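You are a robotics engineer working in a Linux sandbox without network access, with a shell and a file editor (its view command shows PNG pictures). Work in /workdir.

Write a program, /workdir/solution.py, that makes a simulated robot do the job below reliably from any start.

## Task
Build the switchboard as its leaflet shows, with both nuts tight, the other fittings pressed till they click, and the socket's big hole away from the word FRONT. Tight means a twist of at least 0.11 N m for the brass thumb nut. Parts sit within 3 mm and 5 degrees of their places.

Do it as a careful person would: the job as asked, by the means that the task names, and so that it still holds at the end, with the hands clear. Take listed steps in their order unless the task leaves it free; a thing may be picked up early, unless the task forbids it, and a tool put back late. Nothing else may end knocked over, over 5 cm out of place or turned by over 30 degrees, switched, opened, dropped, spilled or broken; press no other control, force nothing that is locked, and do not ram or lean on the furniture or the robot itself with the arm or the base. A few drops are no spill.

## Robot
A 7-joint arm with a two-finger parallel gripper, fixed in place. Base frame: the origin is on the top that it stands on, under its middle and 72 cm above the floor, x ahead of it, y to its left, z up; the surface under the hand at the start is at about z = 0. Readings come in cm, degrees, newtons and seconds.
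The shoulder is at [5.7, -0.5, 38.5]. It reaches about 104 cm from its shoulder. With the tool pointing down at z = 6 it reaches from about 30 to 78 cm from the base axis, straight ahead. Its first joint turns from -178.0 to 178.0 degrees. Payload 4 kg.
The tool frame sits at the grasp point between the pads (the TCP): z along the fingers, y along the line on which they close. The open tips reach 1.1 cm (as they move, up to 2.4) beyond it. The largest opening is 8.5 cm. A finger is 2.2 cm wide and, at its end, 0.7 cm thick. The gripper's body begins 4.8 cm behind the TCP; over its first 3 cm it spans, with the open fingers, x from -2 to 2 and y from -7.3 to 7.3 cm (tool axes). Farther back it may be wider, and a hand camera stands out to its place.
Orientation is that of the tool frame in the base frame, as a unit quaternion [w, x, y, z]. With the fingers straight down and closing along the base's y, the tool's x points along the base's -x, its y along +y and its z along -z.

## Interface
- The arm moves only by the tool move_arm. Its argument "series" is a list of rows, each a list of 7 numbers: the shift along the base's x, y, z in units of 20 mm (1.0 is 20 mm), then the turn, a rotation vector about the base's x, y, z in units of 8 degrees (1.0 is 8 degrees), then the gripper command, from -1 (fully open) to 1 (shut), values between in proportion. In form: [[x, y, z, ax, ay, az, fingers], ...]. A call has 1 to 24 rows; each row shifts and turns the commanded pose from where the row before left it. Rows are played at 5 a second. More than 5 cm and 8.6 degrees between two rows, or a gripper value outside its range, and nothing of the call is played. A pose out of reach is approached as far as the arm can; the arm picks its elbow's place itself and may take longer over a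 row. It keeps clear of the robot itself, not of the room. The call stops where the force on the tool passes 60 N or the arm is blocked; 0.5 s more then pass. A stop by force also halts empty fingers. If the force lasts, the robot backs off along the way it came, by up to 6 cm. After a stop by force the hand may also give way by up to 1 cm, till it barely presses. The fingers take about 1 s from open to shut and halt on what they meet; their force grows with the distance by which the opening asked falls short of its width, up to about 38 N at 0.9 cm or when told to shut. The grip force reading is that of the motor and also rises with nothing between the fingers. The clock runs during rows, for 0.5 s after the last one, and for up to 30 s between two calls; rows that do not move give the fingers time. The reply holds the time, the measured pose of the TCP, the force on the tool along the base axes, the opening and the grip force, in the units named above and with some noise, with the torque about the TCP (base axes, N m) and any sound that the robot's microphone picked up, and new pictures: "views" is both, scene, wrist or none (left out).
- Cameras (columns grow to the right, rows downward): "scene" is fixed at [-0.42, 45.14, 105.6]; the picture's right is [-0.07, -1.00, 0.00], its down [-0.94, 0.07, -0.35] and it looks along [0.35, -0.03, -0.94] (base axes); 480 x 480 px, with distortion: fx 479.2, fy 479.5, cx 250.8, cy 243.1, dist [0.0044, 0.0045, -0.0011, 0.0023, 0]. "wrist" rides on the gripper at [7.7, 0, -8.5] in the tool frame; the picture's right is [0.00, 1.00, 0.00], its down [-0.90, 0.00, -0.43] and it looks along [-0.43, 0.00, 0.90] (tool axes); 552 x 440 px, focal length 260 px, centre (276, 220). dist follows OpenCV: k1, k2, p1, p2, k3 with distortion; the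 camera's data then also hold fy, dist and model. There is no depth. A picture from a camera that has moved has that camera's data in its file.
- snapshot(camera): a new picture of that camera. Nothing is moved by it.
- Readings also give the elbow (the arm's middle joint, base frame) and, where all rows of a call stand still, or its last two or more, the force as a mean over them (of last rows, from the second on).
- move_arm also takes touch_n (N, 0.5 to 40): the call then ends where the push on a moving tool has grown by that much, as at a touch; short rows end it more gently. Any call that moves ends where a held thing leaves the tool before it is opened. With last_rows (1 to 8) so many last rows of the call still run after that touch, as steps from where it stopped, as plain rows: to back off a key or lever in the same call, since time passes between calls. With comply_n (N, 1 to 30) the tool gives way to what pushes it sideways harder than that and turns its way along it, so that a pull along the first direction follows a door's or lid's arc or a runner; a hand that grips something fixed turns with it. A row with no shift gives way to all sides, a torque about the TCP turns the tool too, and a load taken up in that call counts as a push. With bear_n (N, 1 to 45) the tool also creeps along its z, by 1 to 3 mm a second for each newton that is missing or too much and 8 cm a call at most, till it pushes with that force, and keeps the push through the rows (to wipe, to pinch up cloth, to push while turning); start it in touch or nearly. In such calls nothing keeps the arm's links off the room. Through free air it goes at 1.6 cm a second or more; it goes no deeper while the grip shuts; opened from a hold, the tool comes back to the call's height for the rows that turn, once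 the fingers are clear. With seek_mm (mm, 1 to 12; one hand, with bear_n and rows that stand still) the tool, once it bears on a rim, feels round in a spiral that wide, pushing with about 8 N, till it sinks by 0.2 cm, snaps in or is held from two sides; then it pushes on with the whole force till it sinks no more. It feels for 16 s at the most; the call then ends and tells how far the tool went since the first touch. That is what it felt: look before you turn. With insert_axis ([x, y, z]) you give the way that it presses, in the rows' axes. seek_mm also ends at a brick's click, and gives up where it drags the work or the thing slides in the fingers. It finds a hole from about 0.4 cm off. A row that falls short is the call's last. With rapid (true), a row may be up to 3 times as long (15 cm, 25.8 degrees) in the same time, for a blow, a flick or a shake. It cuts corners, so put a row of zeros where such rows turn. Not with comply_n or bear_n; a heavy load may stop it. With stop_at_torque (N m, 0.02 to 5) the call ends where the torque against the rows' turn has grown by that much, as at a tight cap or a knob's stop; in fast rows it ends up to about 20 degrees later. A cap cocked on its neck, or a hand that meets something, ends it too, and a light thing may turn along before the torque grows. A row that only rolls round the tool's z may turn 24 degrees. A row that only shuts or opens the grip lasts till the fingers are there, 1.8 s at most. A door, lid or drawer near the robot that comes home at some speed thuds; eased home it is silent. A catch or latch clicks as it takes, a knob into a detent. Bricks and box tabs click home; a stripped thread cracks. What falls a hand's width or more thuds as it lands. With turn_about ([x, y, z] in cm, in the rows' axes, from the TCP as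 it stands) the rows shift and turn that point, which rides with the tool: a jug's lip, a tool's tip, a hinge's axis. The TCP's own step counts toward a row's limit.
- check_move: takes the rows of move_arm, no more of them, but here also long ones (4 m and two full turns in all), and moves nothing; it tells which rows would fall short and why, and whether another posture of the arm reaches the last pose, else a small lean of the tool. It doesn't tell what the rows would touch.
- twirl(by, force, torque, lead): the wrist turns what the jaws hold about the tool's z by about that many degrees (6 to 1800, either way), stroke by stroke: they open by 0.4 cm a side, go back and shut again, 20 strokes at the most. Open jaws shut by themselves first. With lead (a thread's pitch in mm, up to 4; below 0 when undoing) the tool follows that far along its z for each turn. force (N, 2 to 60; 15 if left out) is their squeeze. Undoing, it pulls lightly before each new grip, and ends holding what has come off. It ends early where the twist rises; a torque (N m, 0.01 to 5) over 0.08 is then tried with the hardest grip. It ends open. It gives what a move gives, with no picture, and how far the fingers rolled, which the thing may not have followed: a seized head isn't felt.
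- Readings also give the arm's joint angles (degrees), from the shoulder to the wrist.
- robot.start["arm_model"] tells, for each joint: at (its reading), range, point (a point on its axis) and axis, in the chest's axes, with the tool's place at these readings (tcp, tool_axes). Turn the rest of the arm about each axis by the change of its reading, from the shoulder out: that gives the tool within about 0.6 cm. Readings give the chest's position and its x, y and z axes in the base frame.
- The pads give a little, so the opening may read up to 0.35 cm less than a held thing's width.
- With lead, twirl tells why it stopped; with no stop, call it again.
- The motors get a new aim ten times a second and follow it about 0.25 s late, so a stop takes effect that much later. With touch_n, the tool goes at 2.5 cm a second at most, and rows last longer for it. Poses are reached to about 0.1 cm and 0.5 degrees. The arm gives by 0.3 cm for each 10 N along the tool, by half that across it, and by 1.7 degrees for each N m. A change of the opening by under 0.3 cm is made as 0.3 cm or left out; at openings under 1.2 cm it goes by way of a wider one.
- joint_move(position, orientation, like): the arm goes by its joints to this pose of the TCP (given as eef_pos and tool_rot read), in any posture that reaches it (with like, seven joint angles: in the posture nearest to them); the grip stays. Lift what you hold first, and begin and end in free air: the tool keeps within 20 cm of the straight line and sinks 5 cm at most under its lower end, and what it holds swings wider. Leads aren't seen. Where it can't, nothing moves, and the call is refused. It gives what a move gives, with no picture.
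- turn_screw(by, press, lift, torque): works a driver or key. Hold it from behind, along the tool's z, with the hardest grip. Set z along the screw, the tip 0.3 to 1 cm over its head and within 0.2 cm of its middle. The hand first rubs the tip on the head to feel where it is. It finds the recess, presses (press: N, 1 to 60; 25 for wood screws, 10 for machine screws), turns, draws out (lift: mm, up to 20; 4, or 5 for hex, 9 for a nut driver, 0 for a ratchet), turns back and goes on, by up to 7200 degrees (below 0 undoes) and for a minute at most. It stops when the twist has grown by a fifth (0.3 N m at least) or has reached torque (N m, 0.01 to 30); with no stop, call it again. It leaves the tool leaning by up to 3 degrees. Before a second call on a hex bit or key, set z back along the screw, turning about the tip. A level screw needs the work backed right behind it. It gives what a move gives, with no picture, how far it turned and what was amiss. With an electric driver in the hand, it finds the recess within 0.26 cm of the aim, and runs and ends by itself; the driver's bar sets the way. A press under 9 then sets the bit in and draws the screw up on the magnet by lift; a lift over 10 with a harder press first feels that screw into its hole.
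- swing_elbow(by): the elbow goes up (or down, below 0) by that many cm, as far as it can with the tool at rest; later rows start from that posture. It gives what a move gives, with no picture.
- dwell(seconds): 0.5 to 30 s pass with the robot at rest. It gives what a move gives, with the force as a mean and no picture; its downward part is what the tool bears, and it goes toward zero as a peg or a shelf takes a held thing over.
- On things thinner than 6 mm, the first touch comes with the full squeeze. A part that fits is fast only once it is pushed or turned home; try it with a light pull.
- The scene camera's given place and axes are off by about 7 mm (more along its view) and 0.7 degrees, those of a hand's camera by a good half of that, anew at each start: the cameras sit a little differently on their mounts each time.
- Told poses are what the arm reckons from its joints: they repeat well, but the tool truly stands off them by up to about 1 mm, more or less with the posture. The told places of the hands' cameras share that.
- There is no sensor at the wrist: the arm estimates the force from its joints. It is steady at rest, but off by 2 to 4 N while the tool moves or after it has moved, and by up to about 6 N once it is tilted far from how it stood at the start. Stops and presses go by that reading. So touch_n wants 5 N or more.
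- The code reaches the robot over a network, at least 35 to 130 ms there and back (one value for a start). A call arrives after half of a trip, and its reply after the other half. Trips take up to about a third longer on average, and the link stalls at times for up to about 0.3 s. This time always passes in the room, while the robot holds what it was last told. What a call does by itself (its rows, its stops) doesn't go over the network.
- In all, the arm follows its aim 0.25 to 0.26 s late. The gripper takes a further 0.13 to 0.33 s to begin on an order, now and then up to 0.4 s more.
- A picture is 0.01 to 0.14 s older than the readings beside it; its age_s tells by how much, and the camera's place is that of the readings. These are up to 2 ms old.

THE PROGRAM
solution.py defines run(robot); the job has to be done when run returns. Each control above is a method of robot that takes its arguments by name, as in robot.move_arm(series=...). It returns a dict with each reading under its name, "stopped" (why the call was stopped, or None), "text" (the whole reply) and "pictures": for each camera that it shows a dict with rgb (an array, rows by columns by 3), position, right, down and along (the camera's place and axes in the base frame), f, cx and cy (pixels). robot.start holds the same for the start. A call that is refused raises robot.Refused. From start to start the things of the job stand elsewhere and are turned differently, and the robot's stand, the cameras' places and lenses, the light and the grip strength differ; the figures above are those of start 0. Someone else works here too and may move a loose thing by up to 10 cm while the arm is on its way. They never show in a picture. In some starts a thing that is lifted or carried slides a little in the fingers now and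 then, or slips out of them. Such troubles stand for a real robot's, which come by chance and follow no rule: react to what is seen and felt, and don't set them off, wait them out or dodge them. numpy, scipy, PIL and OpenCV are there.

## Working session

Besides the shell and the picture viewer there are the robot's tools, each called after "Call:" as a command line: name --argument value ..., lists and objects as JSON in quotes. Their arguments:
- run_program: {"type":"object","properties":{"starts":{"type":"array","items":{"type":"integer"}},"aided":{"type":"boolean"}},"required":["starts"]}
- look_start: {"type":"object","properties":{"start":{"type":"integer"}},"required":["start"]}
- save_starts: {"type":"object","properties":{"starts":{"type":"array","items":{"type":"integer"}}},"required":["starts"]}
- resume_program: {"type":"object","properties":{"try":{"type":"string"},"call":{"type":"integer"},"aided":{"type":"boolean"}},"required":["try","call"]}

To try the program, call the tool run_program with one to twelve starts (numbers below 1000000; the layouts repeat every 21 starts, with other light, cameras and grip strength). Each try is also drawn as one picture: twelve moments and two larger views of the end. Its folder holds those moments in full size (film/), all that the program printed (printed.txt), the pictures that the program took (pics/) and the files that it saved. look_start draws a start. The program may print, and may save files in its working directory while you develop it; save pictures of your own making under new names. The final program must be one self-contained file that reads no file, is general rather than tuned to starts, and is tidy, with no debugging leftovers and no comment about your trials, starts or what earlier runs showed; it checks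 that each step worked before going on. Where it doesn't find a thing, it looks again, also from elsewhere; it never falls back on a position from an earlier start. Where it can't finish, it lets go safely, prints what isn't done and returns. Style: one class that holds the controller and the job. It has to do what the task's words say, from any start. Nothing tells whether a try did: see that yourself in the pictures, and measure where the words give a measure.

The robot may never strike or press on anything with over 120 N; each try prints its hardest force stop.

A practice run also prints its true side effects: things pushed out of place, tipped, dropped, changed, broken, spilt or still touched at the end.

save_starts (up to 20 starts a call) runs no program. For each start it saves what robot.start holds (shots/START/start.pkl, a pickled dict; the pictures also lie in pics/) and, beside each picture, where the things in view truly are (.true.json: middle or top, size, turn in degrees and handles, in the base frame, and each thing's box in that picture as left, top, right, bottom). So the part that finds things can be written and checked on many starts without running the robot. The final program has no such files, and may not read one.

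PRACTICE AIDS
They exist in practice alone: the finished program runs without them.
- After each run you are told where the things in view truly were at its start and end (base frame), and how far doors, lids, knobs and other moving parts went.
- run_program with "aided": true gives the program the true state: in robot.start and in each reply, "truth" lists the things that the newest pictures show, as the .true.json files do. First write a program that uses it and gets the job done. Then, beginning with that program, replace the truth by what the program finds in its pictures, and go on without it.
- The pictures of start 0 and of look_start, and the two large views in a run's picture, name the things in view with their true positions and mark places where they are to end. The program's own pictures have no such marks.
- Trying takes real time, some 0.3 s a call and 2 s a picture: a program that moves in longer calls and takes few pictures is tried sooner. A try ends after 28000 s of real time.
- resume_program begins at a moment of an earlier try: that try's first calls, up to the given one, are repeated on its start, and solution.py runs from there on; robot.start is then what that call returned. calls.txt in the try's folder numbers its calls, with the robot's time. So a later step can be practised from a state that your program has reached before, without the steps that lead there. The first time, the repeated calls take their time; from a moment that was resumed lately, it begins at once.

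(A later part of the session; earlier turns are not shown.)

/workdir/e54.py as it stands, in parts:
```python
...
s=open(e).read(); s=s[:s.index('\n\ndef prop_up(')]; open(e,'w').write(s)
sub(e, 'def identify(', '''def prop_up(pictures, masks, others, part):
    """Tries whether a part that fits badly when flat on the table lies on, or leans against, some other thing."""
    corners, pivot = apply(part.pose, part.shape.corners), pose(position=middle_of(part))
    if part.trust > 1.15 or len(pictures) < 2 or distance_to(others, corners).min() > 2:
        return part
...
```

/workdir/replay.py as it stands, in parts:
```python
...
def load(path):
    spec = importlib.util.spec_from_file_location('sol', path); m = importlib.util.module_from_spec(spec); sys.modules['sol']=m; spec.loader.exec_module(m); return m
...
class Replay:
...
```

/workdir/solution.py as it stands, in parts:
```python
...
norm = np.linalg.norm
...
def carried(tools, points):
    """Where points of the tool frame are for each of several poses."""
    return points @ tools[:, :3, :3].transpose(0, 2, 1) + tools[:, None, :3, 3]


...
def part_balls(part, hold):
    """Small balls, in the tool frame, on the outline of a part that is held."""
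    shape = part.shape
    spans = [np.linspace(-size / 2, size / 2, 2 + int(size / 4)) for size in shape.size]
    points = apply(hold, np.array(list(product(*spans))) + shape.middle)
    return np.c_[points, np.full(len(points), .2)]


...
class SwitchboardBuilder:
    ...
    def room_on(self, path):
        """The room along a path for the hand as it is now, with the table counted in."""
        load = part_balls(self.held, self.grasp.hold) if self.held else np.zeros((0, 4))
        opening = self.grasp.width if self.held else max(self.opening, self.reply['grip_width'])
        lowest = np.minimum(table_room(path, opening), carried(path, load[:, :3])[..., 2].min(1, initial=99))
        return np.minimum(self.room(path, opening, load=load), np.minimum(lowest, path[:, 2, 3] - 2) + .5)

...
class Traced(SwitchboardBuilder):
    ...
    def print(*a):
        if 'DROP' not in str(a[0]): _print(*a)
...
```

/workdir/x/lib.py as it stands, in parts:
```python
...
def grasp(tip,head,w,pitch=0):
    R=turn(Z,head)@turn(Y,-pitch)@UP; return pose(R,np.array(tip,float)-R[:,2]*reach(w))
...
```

View /workdir/runs/039_start187/film.png

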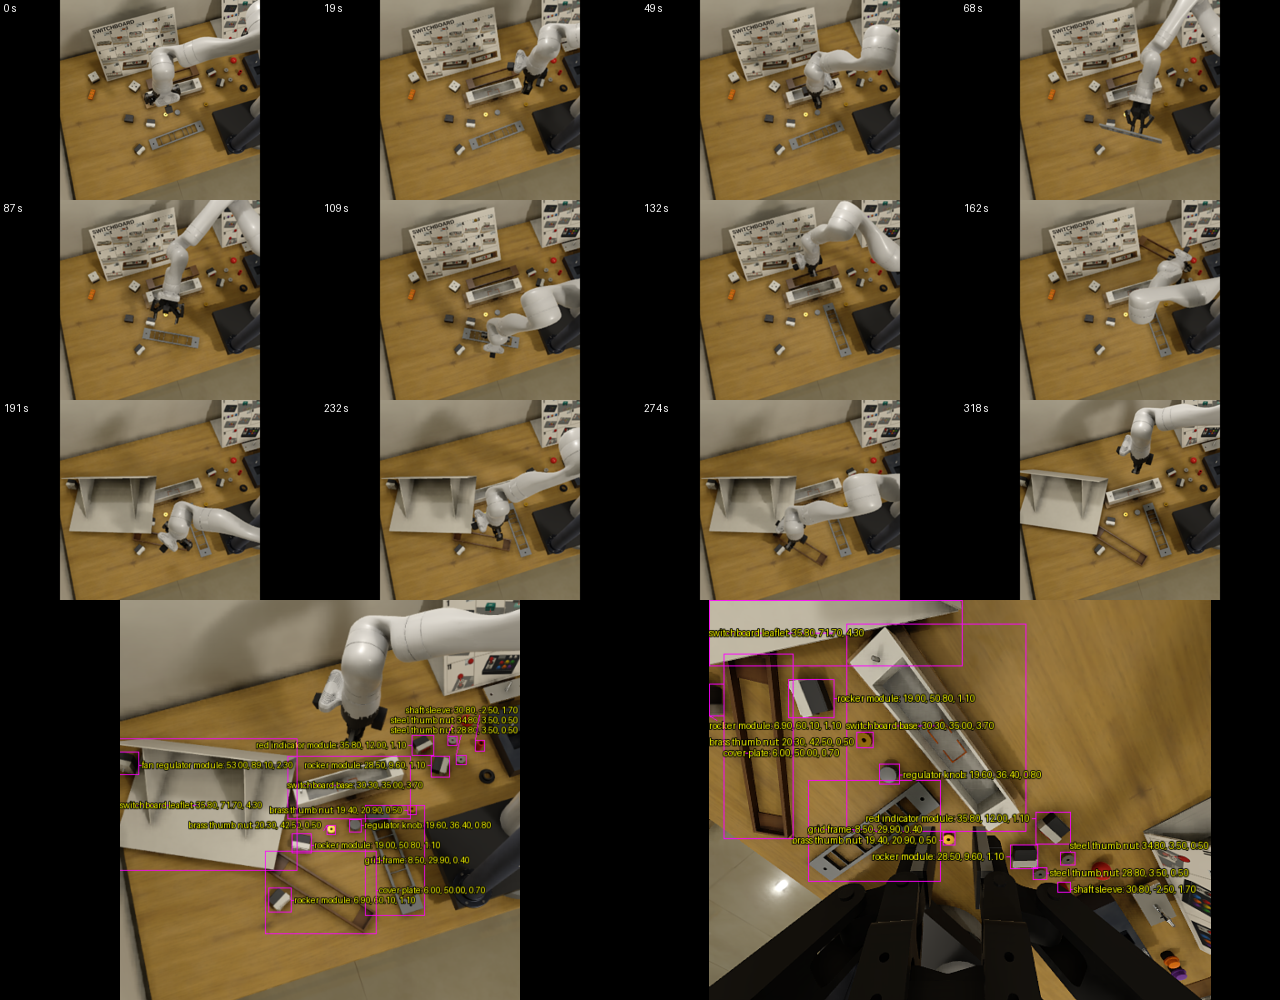

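```bash
cd /workdir && cat cap.py replay.py | head -70; sed -n '/^#67 /,/^#79 /p' runs/039_start187/trace.txt | cut -c1-220
```

```text
"""cap.py RUN from to: replays a traced run, saves the state at each take_stock / recognise between two calls"""
import sys, pickle, copy
from replay import *
run, lo, hi = 'runs/' + sys.argv[1], int(sys.argv[2]), int(sys.argv[3])
m = load(run + '/solution.py'); r = Replay(run); r.log = r.log[:hi]; out = []
def state(s): return copy.deepcopy({k: v for k, v in s.__dict__.items() if k not in ('robot', 'lines', 'distances', 'rng')})
class B(m.Traced):
    def dump(s): pass
    def take_stock(s, pictures, *a, **k):
        if r.n >= lo: out.append(('stock', r.n, state(s), pictures, a))
        return super().take_stock(pictures, *a, **k)
    def recognise(s, part):
        if r.n >= lo: out.append(('rec', r.n, state(s), [s.picture()], copy.deepcopy(part)))
        return super().recognise(part)
try: B(r).build()
except Done: pass
pickle.dump(out, open(f'v/cap_{sys.argv[1]}.pkl', 'wb')); print(run, r.n, len(out))
"""replay.py SOLFILE RUN...: replays logged runs, and saves the state at each measure_hold into RUN/holds.pkl"""
import sys, pickle, glob, json, copy, re, os, importlib.util, numpy as np, cv2
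def load(path):
    spec = importlib.util.spec_from_file_location('sol', path); m = importlib.util.module_from_spec(spec); sys.modules['sol']=m; spec.loader.exec_module(m); return m
class Done(BaseException): pass
class Refused(Exception): pass
def pic(run, name):
    j = json.load(open(f'{run}/pics/{name}.json')); return j, cv2.imread(f'{run}/pics/{name}.png')[..., ::-1].copy()
class Replay:
    Refused = Refused
    def __init__(s, run):
        s.log = pickle.load(open(run + '/calls.pkl', 'rb')); s.n = 0; s.run = run
        s.names = [os.path.basename(f)[:-4] for f in sorted(glob.glob(run + '/pics/*_wrist.png'), key=lambda f: int(os.path.basename(f).split('_')[0]))][1:]
        st = run.split('start')[-1]
        s.start = pickle.load(open(f'{run}/start.pkl' if os.path.exists(f'{run}/start.pkl') else f'shots/{st}/start.pkl', 'rb'))
    def __getattr__(s, name):
        def f(**k):
            if s.n >= len(s.log): raise Done
            nm, kk, o = s.log[s.n]; s.n += 1
            if nm != name: print('diverged at', s.n, nm, name); raise Done
            if 'wrist' in o.get('pictures', {}):
                s.last = s.names.pop(0); o['pictures']['wrist']['rgb'] = pic(s.run, s.last)[1]
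            return o
        return f
if __name__ == '__main__':
    m = load(sys.argv[1])
    for run in sys.argv[2:]:
        r = Replay(run); out = []
        class B(m.SwitchboardBuilder):
            def measure_hold(s, picture):
                d = dict(run=run, name=r.last, shot=picture.shot, tool=s.tool, opening=s.reply['grip_width'], lens=s.lens, wood=s.wood, kind=s.held.kind,
                         prior=s.grasp.hold.copy(), width=s.grasp.width, truth=s.reply.get('truth'), base=s.base.pose.copy(), step=s.steps[0])
                ok = super().measure_hold(picture); d['post'] = s.grasp.hold.copy(); out.append(d); return ok
            def recognise(s, part):
                seen = super().recognise(part)
                if seen:
                    P = s.picture(); recs.append(dict(run=run, name=r.last, shot=P.shot, tool=s.tool, opening=s.reply['grip_width'], lens=s.lens, wood=s.wood, kind=seen.kind, pose=seen.pose.copy(), truth=s.reply.get('truth')))
                return seen
        recs = []
        try: B(r).build()
        except Done: pass
        pickle.dump(out, open(run + '/holds.pkl', 'wb')); pickle.dump(recs, open(run + '/recs.pkl', 'wb')); print(run, len(out), r.n, len(r.log))
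#67 t160 take() -> True w3.65 [ -0.49 -12.46   1.65] rot[-38.34  -0.     0.  ]
#67 t160 plan_set_down(0) -> P[ 1.68 38.1   3.64][ 48.   0. -90.] 
#69 t168 travel() -> True P[ 1.68 38.1   6.14][ 48.   0. -90.] q[  80   67   27  130 -101   75   12] 
  #70 move_ {'touch_n': 7} z3.81 F[-1.9, -4.0, 5.9] w3.68 
  #73 move_ {'touch_n': 10} z7.26 F[-2.2, -2.2, 0.6] w5.25 
  #74 move_ {'touch_n': 10} z7.27 F[-1.4, -1.0, -0.6] w5.25 
#76 t186 travel() -> True P[ 9.15 43.33 19.5 ][  0.   0. -26.] q[119  41  52 107 -40  53  12] c73 max[125  65  55 132  96  75  17] end[119  42  52 106 -41  53  13] room20@0/17 elbow[14. 37. 56.]
  #77 swing q[118  40  49 107 -38  52  10]
#79 t191 travel() -> True P[ 2.85 43.33 19.5 ][ 0.  0. 26.] q[129  42  54 108 -43  53  66] 
```

```bash
cd /workdir && cat > rr.py <<'E'
import sys,pickle,copy
from replay import *
np.set_printoptions(precision=1,suppress=True,linewidth=220)
run='runs/039_start187'; m=load(run+'/solution.py'); r=Replay(run); r.log=r.log[:69]
class B(m.Traced):
    def dump(s): pass
    def routes(s,goal):
        R=super().routes(goal)
        if r.n>=67:
            for p,room in R[:4]: print(len(p),room.min(),room)
            pickle.dump({k:v for k,v in s.__dict__.items() if k not in('robot','lines','survey','seats','missing')},open('v/st187.pkl','wb')); pickle.dump(goal,open('v/goal187.pkl','wb'))
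        return R
    def move(s,path,*a,**k):
        if r.n>=68:
            load_=m.part_balls(s.held,s.grasp.hold); P=m.carried(np.array(path),load_[:,:3]); far=np.linalg.norm(load_[:,:3],axis=1).argmax()
            print('chosen',s.room_on(np.array(path))); print(P[:,far].T); print(np.array(path)[:,:3,3].T)
        return super().move(path,*a,**k)
m.Traced=B
import os; os.chdir('/workdir')
try: m.run(r)
except Done: pass
E
python3 rr.py 2>&1 | tail -30
```

```text
19 0.04999999999999999 [0.05 0.05 0.05 0.05 0.05 0.05 0.55 2.44 2.05 1.44 1.02 1.51 4.75 5.67 7.08 7.26 4.96 2.7  0.87]
19 0.04999999999999999 [0.05 0.05 0.05 0.05 0.05 0.05 0.55 2.44 2.04 1.44 1.01 1.5  4.74 5.66 7.07 7.25 4.95 2.7  0.87]
21 0.04999999999999999 [0.05 0.05 0.05 0.05 0.05 0.05 0.05 2.08 2.3  1.69 1.42 1.68 5.13 5.47 6.93 7.27 7.29 7.26 4.96 2.7  0.87]
21 0.04999999999999999 [0.05 0.05 0.05 0.05 0.05 0.05 0.05 2.08 2.3  1.69 1.42 1.68 5.13 5.46 6.92 7.26 7.28 7.25 4.95 2.7  0.87]
chosen [0.05 0.05 0.05 0.05 0.05 0.05 0.55 2.44 2.05 1.44 1.02 1.51 4.75 5.67 7.08 7.26 4.96 2.7  0.87]
[[60.81 60.81 60.81 60.81 57.84 54.47 50.75 46.72 42.46 38.03 33.53 29.02 24.59 20.32 16.29 12.59 12.59 12.59 12.59]
 [20.37 20.37 20.37 20.37 23.9  27.67 31.59 35.59 39.61 43.56 47.39 51.04 54.44 57.54 60.31 62.71 62.71 62.71 62.71]
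 [ 3.3   5.63  7.97 10.3   9.32  8.48  7.78  7.24  6.89  6.73  6.75  6.97  7.37  7.93  8.65  9.51  7.17  4.84  2.5 ]]
[[37.93 37.93 37.93 37.93 35.62 33.04 30.2  27.16 23.96 20.66 17.3  13.94 10.65  7.47  4.46  1.68  1.68  1.68  1.68]
 [ 6.    6.    6.    6.    8.76 11.66 14.65 17.69 20.72 23.7  26.57 29.3  31.85 34.19 36.28 38.1  38.1  38.1  38.1 ]
 [ 6.15  8.48 10.82 13.15 13.15 13.15 13.15 13.15 13.15 13.15 13.15 13.15 13.15 13.15 13.15 13.15 10.81  8.48  6.14]]
chosen [0.4]
[[12.59]
 [62.71]
 [-0.1 ]]
[[ 1.68]
 [38.1 ]
 [ 3.54]]
```

```bash
cd /workdir; ls; wc -l src/*.py
```

```text
an.py
base.py
body.py
body2.py
build.py
cal0.npy
cal1.npy
cal2.npy
calls.pkl
cap.py
cb.py
cs.py
cv.py
d0
dev.py
e30.py
e31.py
e32.py
e33.py
e34.py
e35.py
e36.py
e37.py
e38.py
e39.py
e40.py
e41.py
e42.py
e43.py
e44.py
e45.py
e46.py
e47.py
e48.py
e49.py
e50.py
e51.py
e52.py
e53.py
e54.py
e55.py
e56.py
e57.py
e58.py
e59.py
e60.py
ed.py
em.py
f1.py
f2.py
f3.py
fa.py
fin.py
fl.py
fl2.py
ft.py
h1.py
h10.py
h11.py
h12.py
h13.py
h14.py
h2.py
h3.py
h4.py
h5.py
h6.py
h7.py
h8.py
h9.py
ht.py
kin.py
lay.py
lg.py
lg2.py
lg3.py
lt.py
lt2.py
m1.py
m2.py
m3.py
m4.py
meas.py
mock.py
mocks.sh
mont.py
n1.py
n2.py
nc.py
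off.py
p1.pkl
p2.pkl
pics
pn.py
pu.py
pu2.py
pv.py
pw.py
replay.py
rr.py
runs
seg.sh
shots
show.py
sl.py
sl2.py
sol_021.py
sol_034.py
solution.py
src
src_019
src_034
src_037
st.py
start.pkl
start0
survey_dev.py
sv.py
t1.py
t2.py
tm.py
tm2.py
tm3.py
tr.py
trace.txt
tracer.py
tv.sh
unw.py
upto.py
v
vm.py
x
x1.py
x2.py
x3.py
x4.py
    67 src/a_geometry.py
   117 src/b_shapes.py
   145 src/c_robot.py
   332 src/d_vision.py
   279 src/e_search.py
   249 src/f_plan.py
   915 src/g_job.py
  2104 total
```

```bash
cd /workdir; cat src/f_plan.py
```

```text
# ---------------------------------------------------------------------------------------------
# The room for the hand. For each of some heights, a map tells over which cells of the table a
# camera has looked through to bare wood; above such a ray nothing stands.

CELL, MAP_CENTRE, MAP_RADIUS = .5, np.array([30., 5.]), 100
MAP_CELLS = np.dstack(np.meshgrid(*[np.arange(-MAP_RADIUS, MAP_RADIUS + CELL / 2, CELL)] * 2)) + MAP_CENTRE
HEIGHTS = np.array([0, 1, 2, 3, 4.5, 6, 8, 10, 12, 15, 18, 22, 27, 70])


def blank_map():
    """What is taken for granted: near the robot, nothing is higher than a leaflet."""
    free = np.zeros((len(HEIGHTS) - 1, *MAP_CELLS.shape[:2]), np.uint8)
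    free[-1] = norm(MAP_CELLS - SHOULDER[:2], axis=2) < 60
    return free


def cell_of(points):
    return (points[..., :2] - MAP_CENTRE + MAP_RADIUS) / CELL


def carve(free, picture, things):
    """Adds to the map what a picture shows; known things count as table, as they are avoided by their shapes."""
    bare = (cv2.blur(FOREIGN[picture.tone], (3, 3)) < .5) | ~unexplained(picture, things, 3)
    _, (view,) = plan_view([picture], [bare & picture.clear], MAP_CENTRE, MAP_RADIUS, 0, CELL)
    view = cv2.medianBlur((view > .5).astype(np.uint8), 3)
    _, labels, stats, _ = cv2.connectedComponentsWithStats(cv2.erode(view, np.ones((5, 5), np.uint8)))
    large = (stats[:, cv2.CC_STAT_AREA] > 120 / CELL ** 2)[labels] & (labels > 0)
    view &= cv2.dilate(large.astype(np.uint8), np.ones((9, 9), np.uint8))
    eye = picture.camera[:3, 3]
    for index in np.flatnonzero(HEIGHTS[:-1] < eye[2] - 5):
        scale = 1 - HEIGHTS[index] / eye[2]
        free[index:] |= cv2.warpAffine(view, np.c_[np.eye(2) * scale, cell_of(eye) * (1 - scale)], view.shape)


def clear_over_leaflet(free, base):
    """The leaflet behind the base leans away from it, so that the room in front of it grows with the height."""
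    x, y, _ = apply(inv(base), np.dstack([MAP_CELLS, np.zeros(free.shape[1:])])).transpose(2, 0, 1)
    leaflet = (np.abs(x) < 42) & (y > 12) & (y < 30) & (cv2.erode(free[-3], np.ones((13, 13), np.uint8)) == 0)
    for index, height in enumerate(HEIGHTS[:-1]):
        shift = base[:2, 1] * .5 * height / CELL
        free[index:] |= cv2.warpAffine(free[0], np.c_[np.eye(2), shift], leaflet.shape) & leaflet


def over_table(picture, free):
    """The pixels that don't look towards a large patch of the map where no table has ever been seen."""
    bulk = cv2.morphologyEx(1 - free[0], cv2.MORPH_OPEN, np.ones((21, 21), np.uint8))
    cells = np.c_[np.eye(4)[:, :2] * CELL, [*(MAP_CENTRE - MAP_RADIUS), 0, 1]]
    onto = np.c_[np.eye(3)[:, :2] * picture.focal, [*picture.centre, 1]] @ picture.inverse[:3] @ cells
    return cv2.warpPerspective(cv2.dilate(bulk, np.ones((3, 3), np.uint8)), onto, picture.clear.shape[::-1]) == 0


def distances_of(free):
    """For each cell and height, the distance to the nearest cell that may rise above that height."""
    return np.dstack([cv2.distanceTransform(layer, cv2.DIST_L2, 5) * CELL - CELL / 2 for layer in free])


def room_at(points, distances, things):
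    """The distance from each point to the nearest obstacle of the map or known thing."""
    cells = np.clip(np.rint(cell_of(points)).astype(int), 0, len(distances) - 1)
    above = np.maximum(points[..., 2:] - HEIGHTS[1:], 0).astype(np.float32)
    beside = distances[cells[..., 1], cells[..., 0]]
    return np.minimum(np.sqrt((beside * beside + above * above).min(-1)), distance_to(things, points))


def part_balls(part, hold):
    """Small balls, in the tool frame, on the outline of a part that is held."""
    shape = part.shape
    spans = [np.linspace(-size / 2, size / 2, 2 + int(size / 4)) for size in shape.size]
    points = apply(hold, np.array(list(product(*spans))) + shape.middle)
    return np.c_[points, np.full(len(points), .2)]


def stand_room(points):
    """The distance from each point to the plate of the robot's stand, less the margin that the robot keeps."""
    outside = np.maximum(STAND[0] - points, points - STAND[1])
    return norm(np.maximum(outside, 0), axis=-1) + np.minimum(outside.max(-1), 0) - 1.4


def clearance(tools, opening, distances, things, load=np.zeros((0, 4))):
    """For each pose, the least distance of the hand, its load and the forearm from anything but the table."""
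    balls = np.vstack([hand_balls(opening), load])
    wrist, elbow = forearm(tools)
    points = np.hstack([carried(tools, balls[:, :3]), *[(wrist + (elbow - wrist) * k)[:, None] for k in (.2, .4, .6)]])
    radii = np.r_[balls[:, 3], 4.7, 4.7, 4.7]
    return np.minimum(room_at(points, distances, things) - radii, 3 * (stand_room(points) - radii)).min(1)


def posture_cost(joints, path, distances):
    """The cost of what the arm's joints do along a path; 50 and more means that it twists up or touches something."""
    angles, places = postures(joints, path)
    elbows = np.array([places[:, 2] + (places[:, 4] - places[:, 2]) * k for k in (0, .25, .5)])
    room = np.minimum(room_at(elbows, distances, []), elbows[..., 2]).min(0) - 6
    low, high = np.minimum(JOINT_COMFORT[0], angles[0] - 4), np.maximum(JOINT_COMFORT[1], angles[0] + 4)
    excess = np.maximum(low - angles, angles - high)
    return (squeeze_cost(room - min(room[0] - 1, 0), 3).max() + 60 * (excess > 0).any()
            + np.maximum(excess[:, [0, 2, 4, 5, 6]] + 12, 0).max())


def squeeze_cost(room, comfort=1.5):
    """The cost of coming this near to something; 50 and more means touching it."""
    return 6 * np.maximum(comfort - room, 0) + np.maximum(-room, 0) * 60 + 50 * (room < 0)


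# ---------------------------------------------------------------------------------------------
# The leaflet, and the ways to take each part

LEAFLET = [('terminal', 0), ('grid', 0), ('nut', -STUD_X), ('nut', STUD_X),
           ('rocker', -4 * SLOT), ('rocker', -3 * SLOT), ('rocker', -2 * SLOT), ('regulator', -.5 * SLOT),
           ('indicator', SLOT), ('socket', 2.5 * SLOT), ('charger', 4 * SLOT), ('cover', 0), ('knob', -.5 * SLOT)]


def handling(seat, mouth, hover, floor, spins, grips, lean=16, presser=0.):
    """How a part is fitted.

    seat, mouth, hover: the heights of its underside when home, when it meets the rim of its place and
    when it is lined up; floor: how far over its underside the finger tips have to stay; spins: the turns
    that leave it the same; grips: (closing axis, point between the pads, width), the first being the one
    it is fitted with; lean: how far the hand may then lean; presser: the opening that presses it home.
    """
    return SimpleNamespace(seat=seat, mouth=mouth, hover=hover, floor=floor, spins=spins, grips=grips, lean=lean,
                           presser=presser)


def module_handling(slots, spins, presser=0.):
    grips = [(Y, (.35, 0, 3.), 4.5), (X, (0, 0, 3.), slots * (SLOT - .05))] + [(Z, (0, 0, 1.85), 3.7)] * (presser == 0)
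    return handling(GRID_TOP - BODY, GRID_TOP, 9.5, 2.45, spins, grips, presser=presser)


ONE_WAY, TWO_WAYS, ANY_WAY = (0,), (0, 180), tuple(range(0, 360, 30))
HANDLING = {
    'terminal': handling(FLOOR, FLOOR + .7, 8.2, .7, TWO_WAYS,
                         [(X, (0, 0, 1.25), 5.4), (Y, (0, 0, 1.), 2.2), (Z, (0, 0, .75), 1.5)], lean=8),
    'grid': handling(RIM, STUD_TOP, 8.6, .08, ONE_WAY, [(X, (SLOT, 0, .68), SLOT + .24), (Y, (0, 0, .68), 5.5)]),
    'nut': handling(STUD_TOP - .55, STUD_TOP, 8.5, .12, ANY_WAY,
                    [(Y, (0, 0, .75), 2.08), (Y, (.7, 0, .75), 2.08), (Z, (0, 0, .45), .9)]),
    **{kind: module_handling(1, TWO_WAYS) for kind in NARROW},
    'regulator': module_handling(2, TWO_WAYS, presser=2.),
    'socket': module_handling(2, ONE_WAY),
    'cover': handling(GRID_TOP, FACE_TOP, 9.8, .2, TWO_WAYS,
                      [(Y, (-2.2, 0, 1.), 5.8), (Y, (0, 2.62, 1.), .56), (Y, (0, -2.62, 1.), .56),
                       (X, (14.1, 0, .3), .4)], lean=8, presser=4.75),
    'knob': handling(FACE_TOP, 8.9, 10., .4, ANY_WAY, [(Y, (0, 0, 1.15), 2.8), (Z, (0, 0, .75), 1.5)]),
}
PITCHES = (0, 8, -8, 16, -16, 24, -24, 33, -33, 42, -42, 50, -50, 58, -58, 66, -66)
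STAND_OFF = 7.


def rests_of(kind):
    """The tilts in which a part may be set down, with the quarter turns that they lack to upright.

    A long part may be stood on its edge, and then tipped the right way up.
    """
    if kind in LONG:
        return [(UPRIGHT, 0), ((90, 0, 0), .5), ((-90, 0, 0), .5), ((180, 0, 0), 2)]
    side = 87 if kind in NARROW + WIDE else 90
    lying = [(side, 0, 0), (-side, 0, 0), (0, side, 0), (0, -side, 0)]
    return [(UPRIGHT, 0), *[(tilt, 1) for tilt in lying], ((180, 0, 0), 2)]


def opening_for(width, skew=0):
    return min(OPEN, width + 1.6 + abs(skew) / 15)


def grasp_pose(point, closing, width, pitch, floor):
    """The tool's pose with a point between its pads and no corner of the finger tips under a floor."""
    down = closing * closing[2] - Z
    along = turn(closing * pitch) @ down / norm(down)
    across = np.cross(closing, along)
    rise, sine, cosine = max(point[2] - floor, .05), abs(across[2]), abs(along[2])
    inset = min(1.1, .5 * rise / (sine + 1e-9))
    depth = min(.8, (rise - inset * sine) / cosine)
    tips = point + along * depth + across * np.sign(across[2]) * (1.1 - inset)
    return pose(np.c_[across, closing, along], tips - along * tip_reach(width))


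def grasps_of(part):
    """The ways to take a part as it lies.

    hold is its pose in the tool frame once gripped; final tells whether it can be fitted so.
    The cover's end walls are taken only aslant from its hollow side, to roll it over.
    """
    way, grasps = HANDLING[part.kind], []
    skews = (0,) if part.kind in ROUND + LONG else (0, 12, -12)
    for spin, (index, (axis, anchor, width)), sign in product(way.spins, enumerate(way.grips), (1, -1)):
        frame = part.pose @ level(0, 0, 0, spin)
        point, closing = apply(frame, anchor), frame[:3, :3] @ axis * sign
        if abs(closing[2]) > .45 or (part.kind in (*ROUND, 'cover') and sign < 0):
            continue
        lowest = max(apply(frame, part.shape.corners)[:, 2].min(), 0) + .28 * (part.kind == 'cover')
        for pitch in PITCHES:
            final = index == 0 and frame[2, 2] > .9 and abs(pitch) <= way.lean
            if final:
                tool = frame @ grasp_pose(np.array(anchor), axis * sign, width, pitch, way.floor)
            else:
                tool = grasp_pose(point, closing, width, pitch, lowest + .12)
            hold = inv(tool) @ frame
            if part.kind == 'cover' and axis is X and not .35 < hold[2, 2] < .87:
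                continue
            for skew in skews[:1 if final else 3]:
                skewed = level(*point, skew) @ level(*-point) @ tool if skew else tool
                grasps.append(SimpleNamespace(tool=skewed, hold=hold, width=width, final=final, pitch=pitch, skew=skew,
                                              opening=opening_for(width, skew)))
    return grasps


def comb_places(kind, assembly):
    """The poses, on top of the assembly and in the base's open trough, at which to feel for a lost part."""
    frame, places = assembly[0].pose, []
    boxes = [apply(inv(frame) @ thing.pose, thing.shape.corners) for thing in assembly[1:]]
    spots = [(0, y) for y in (0, 2.4, -2.4)] if kind in LONG else [(x, 0) for x in np.linspace(-STUD_X, STUD_X, 13)]
    for x, y in spots:
        top = max([RIM] + [box[:, 2].max() for box in boxes if box[:, 0].min() - 1.3 < x < box[:, 0].max() + 1.3])
        places.append((x, y, min(top, FACE_TOP + .2)))
    places += [(x, 0, FLOOR + .1) for x in np.linspace(-5, 5, 5) if kind == 'terminal']
    places += [(0, 0, GRID_TOP)] * (kind == 'cover')
    return [frame @ level(*place) for place in places]


def pressing_pose(part, axes):
    """The tool's pose, with these axes, in which the lower edge of the finger tips rests on the middle of a part."""
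    top = apply(part.pose, Z * (FACE if part.kind == 'regulator' else part.shape.size[2]))
    rise = axes[2, 0]
    offset = np.clip(rise / .14, -1, 1) * .9
    tips = top + axes[:, 0] * offset + Z * (1.1 - abs(offset)) * abs(rise)
    return pose(axes, tips - axes[:, 2] * tip_reach(HANDLING[part.kind].presser))


def tipping_path(part, tool):
    """The poses that take the finger tips over a long part that stands on its edge, and draw it onto its underside."""
    corner = min(apply(tool, [(x, 0, tip_reach(2)) for x in (-1.1, 1.1)]), key=lambda point: point[2])
    beyond, top = part.pose[:3, 2] * [1, 1, 0], part.shape.size[1]
    start = shifted(tool, beyond * ((middle_of(part) - corner) @ beyond) + Z * (top - corner[2]))
    return [shifted(start, beyond * ahead + Z * rise) for ahead, rise in ((-3, 1.2), (3, 1.2), (3, -1), (-3.5, -1))]


def backed_off(tool, distance=STAND_OFF):
    return shifted(tool, -distance * tool[:3, 2])


def rest_costs(kind, holds, opening):
    """For each hold and each tilt of rests_of, the cost of setting a part down so."""
    costs = []
    for tilt, quarters in rests_of(kind):
        tools = resting(kind, tilt) @ inv(holds)
        lean = np.degrees(np.arccos(np.clip(-tools[:, 2, 2], -1, 1)))
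        possible = (np.abs(tools[:, 2, 1]) < .2) & (lean < 73) & (table_room(tools, opening) > .6)
        costs.append(np.where(possible, 100 * (1 + quarters) + lean ** 2 / 250, np.inf))
    return np.array(costs).T
```

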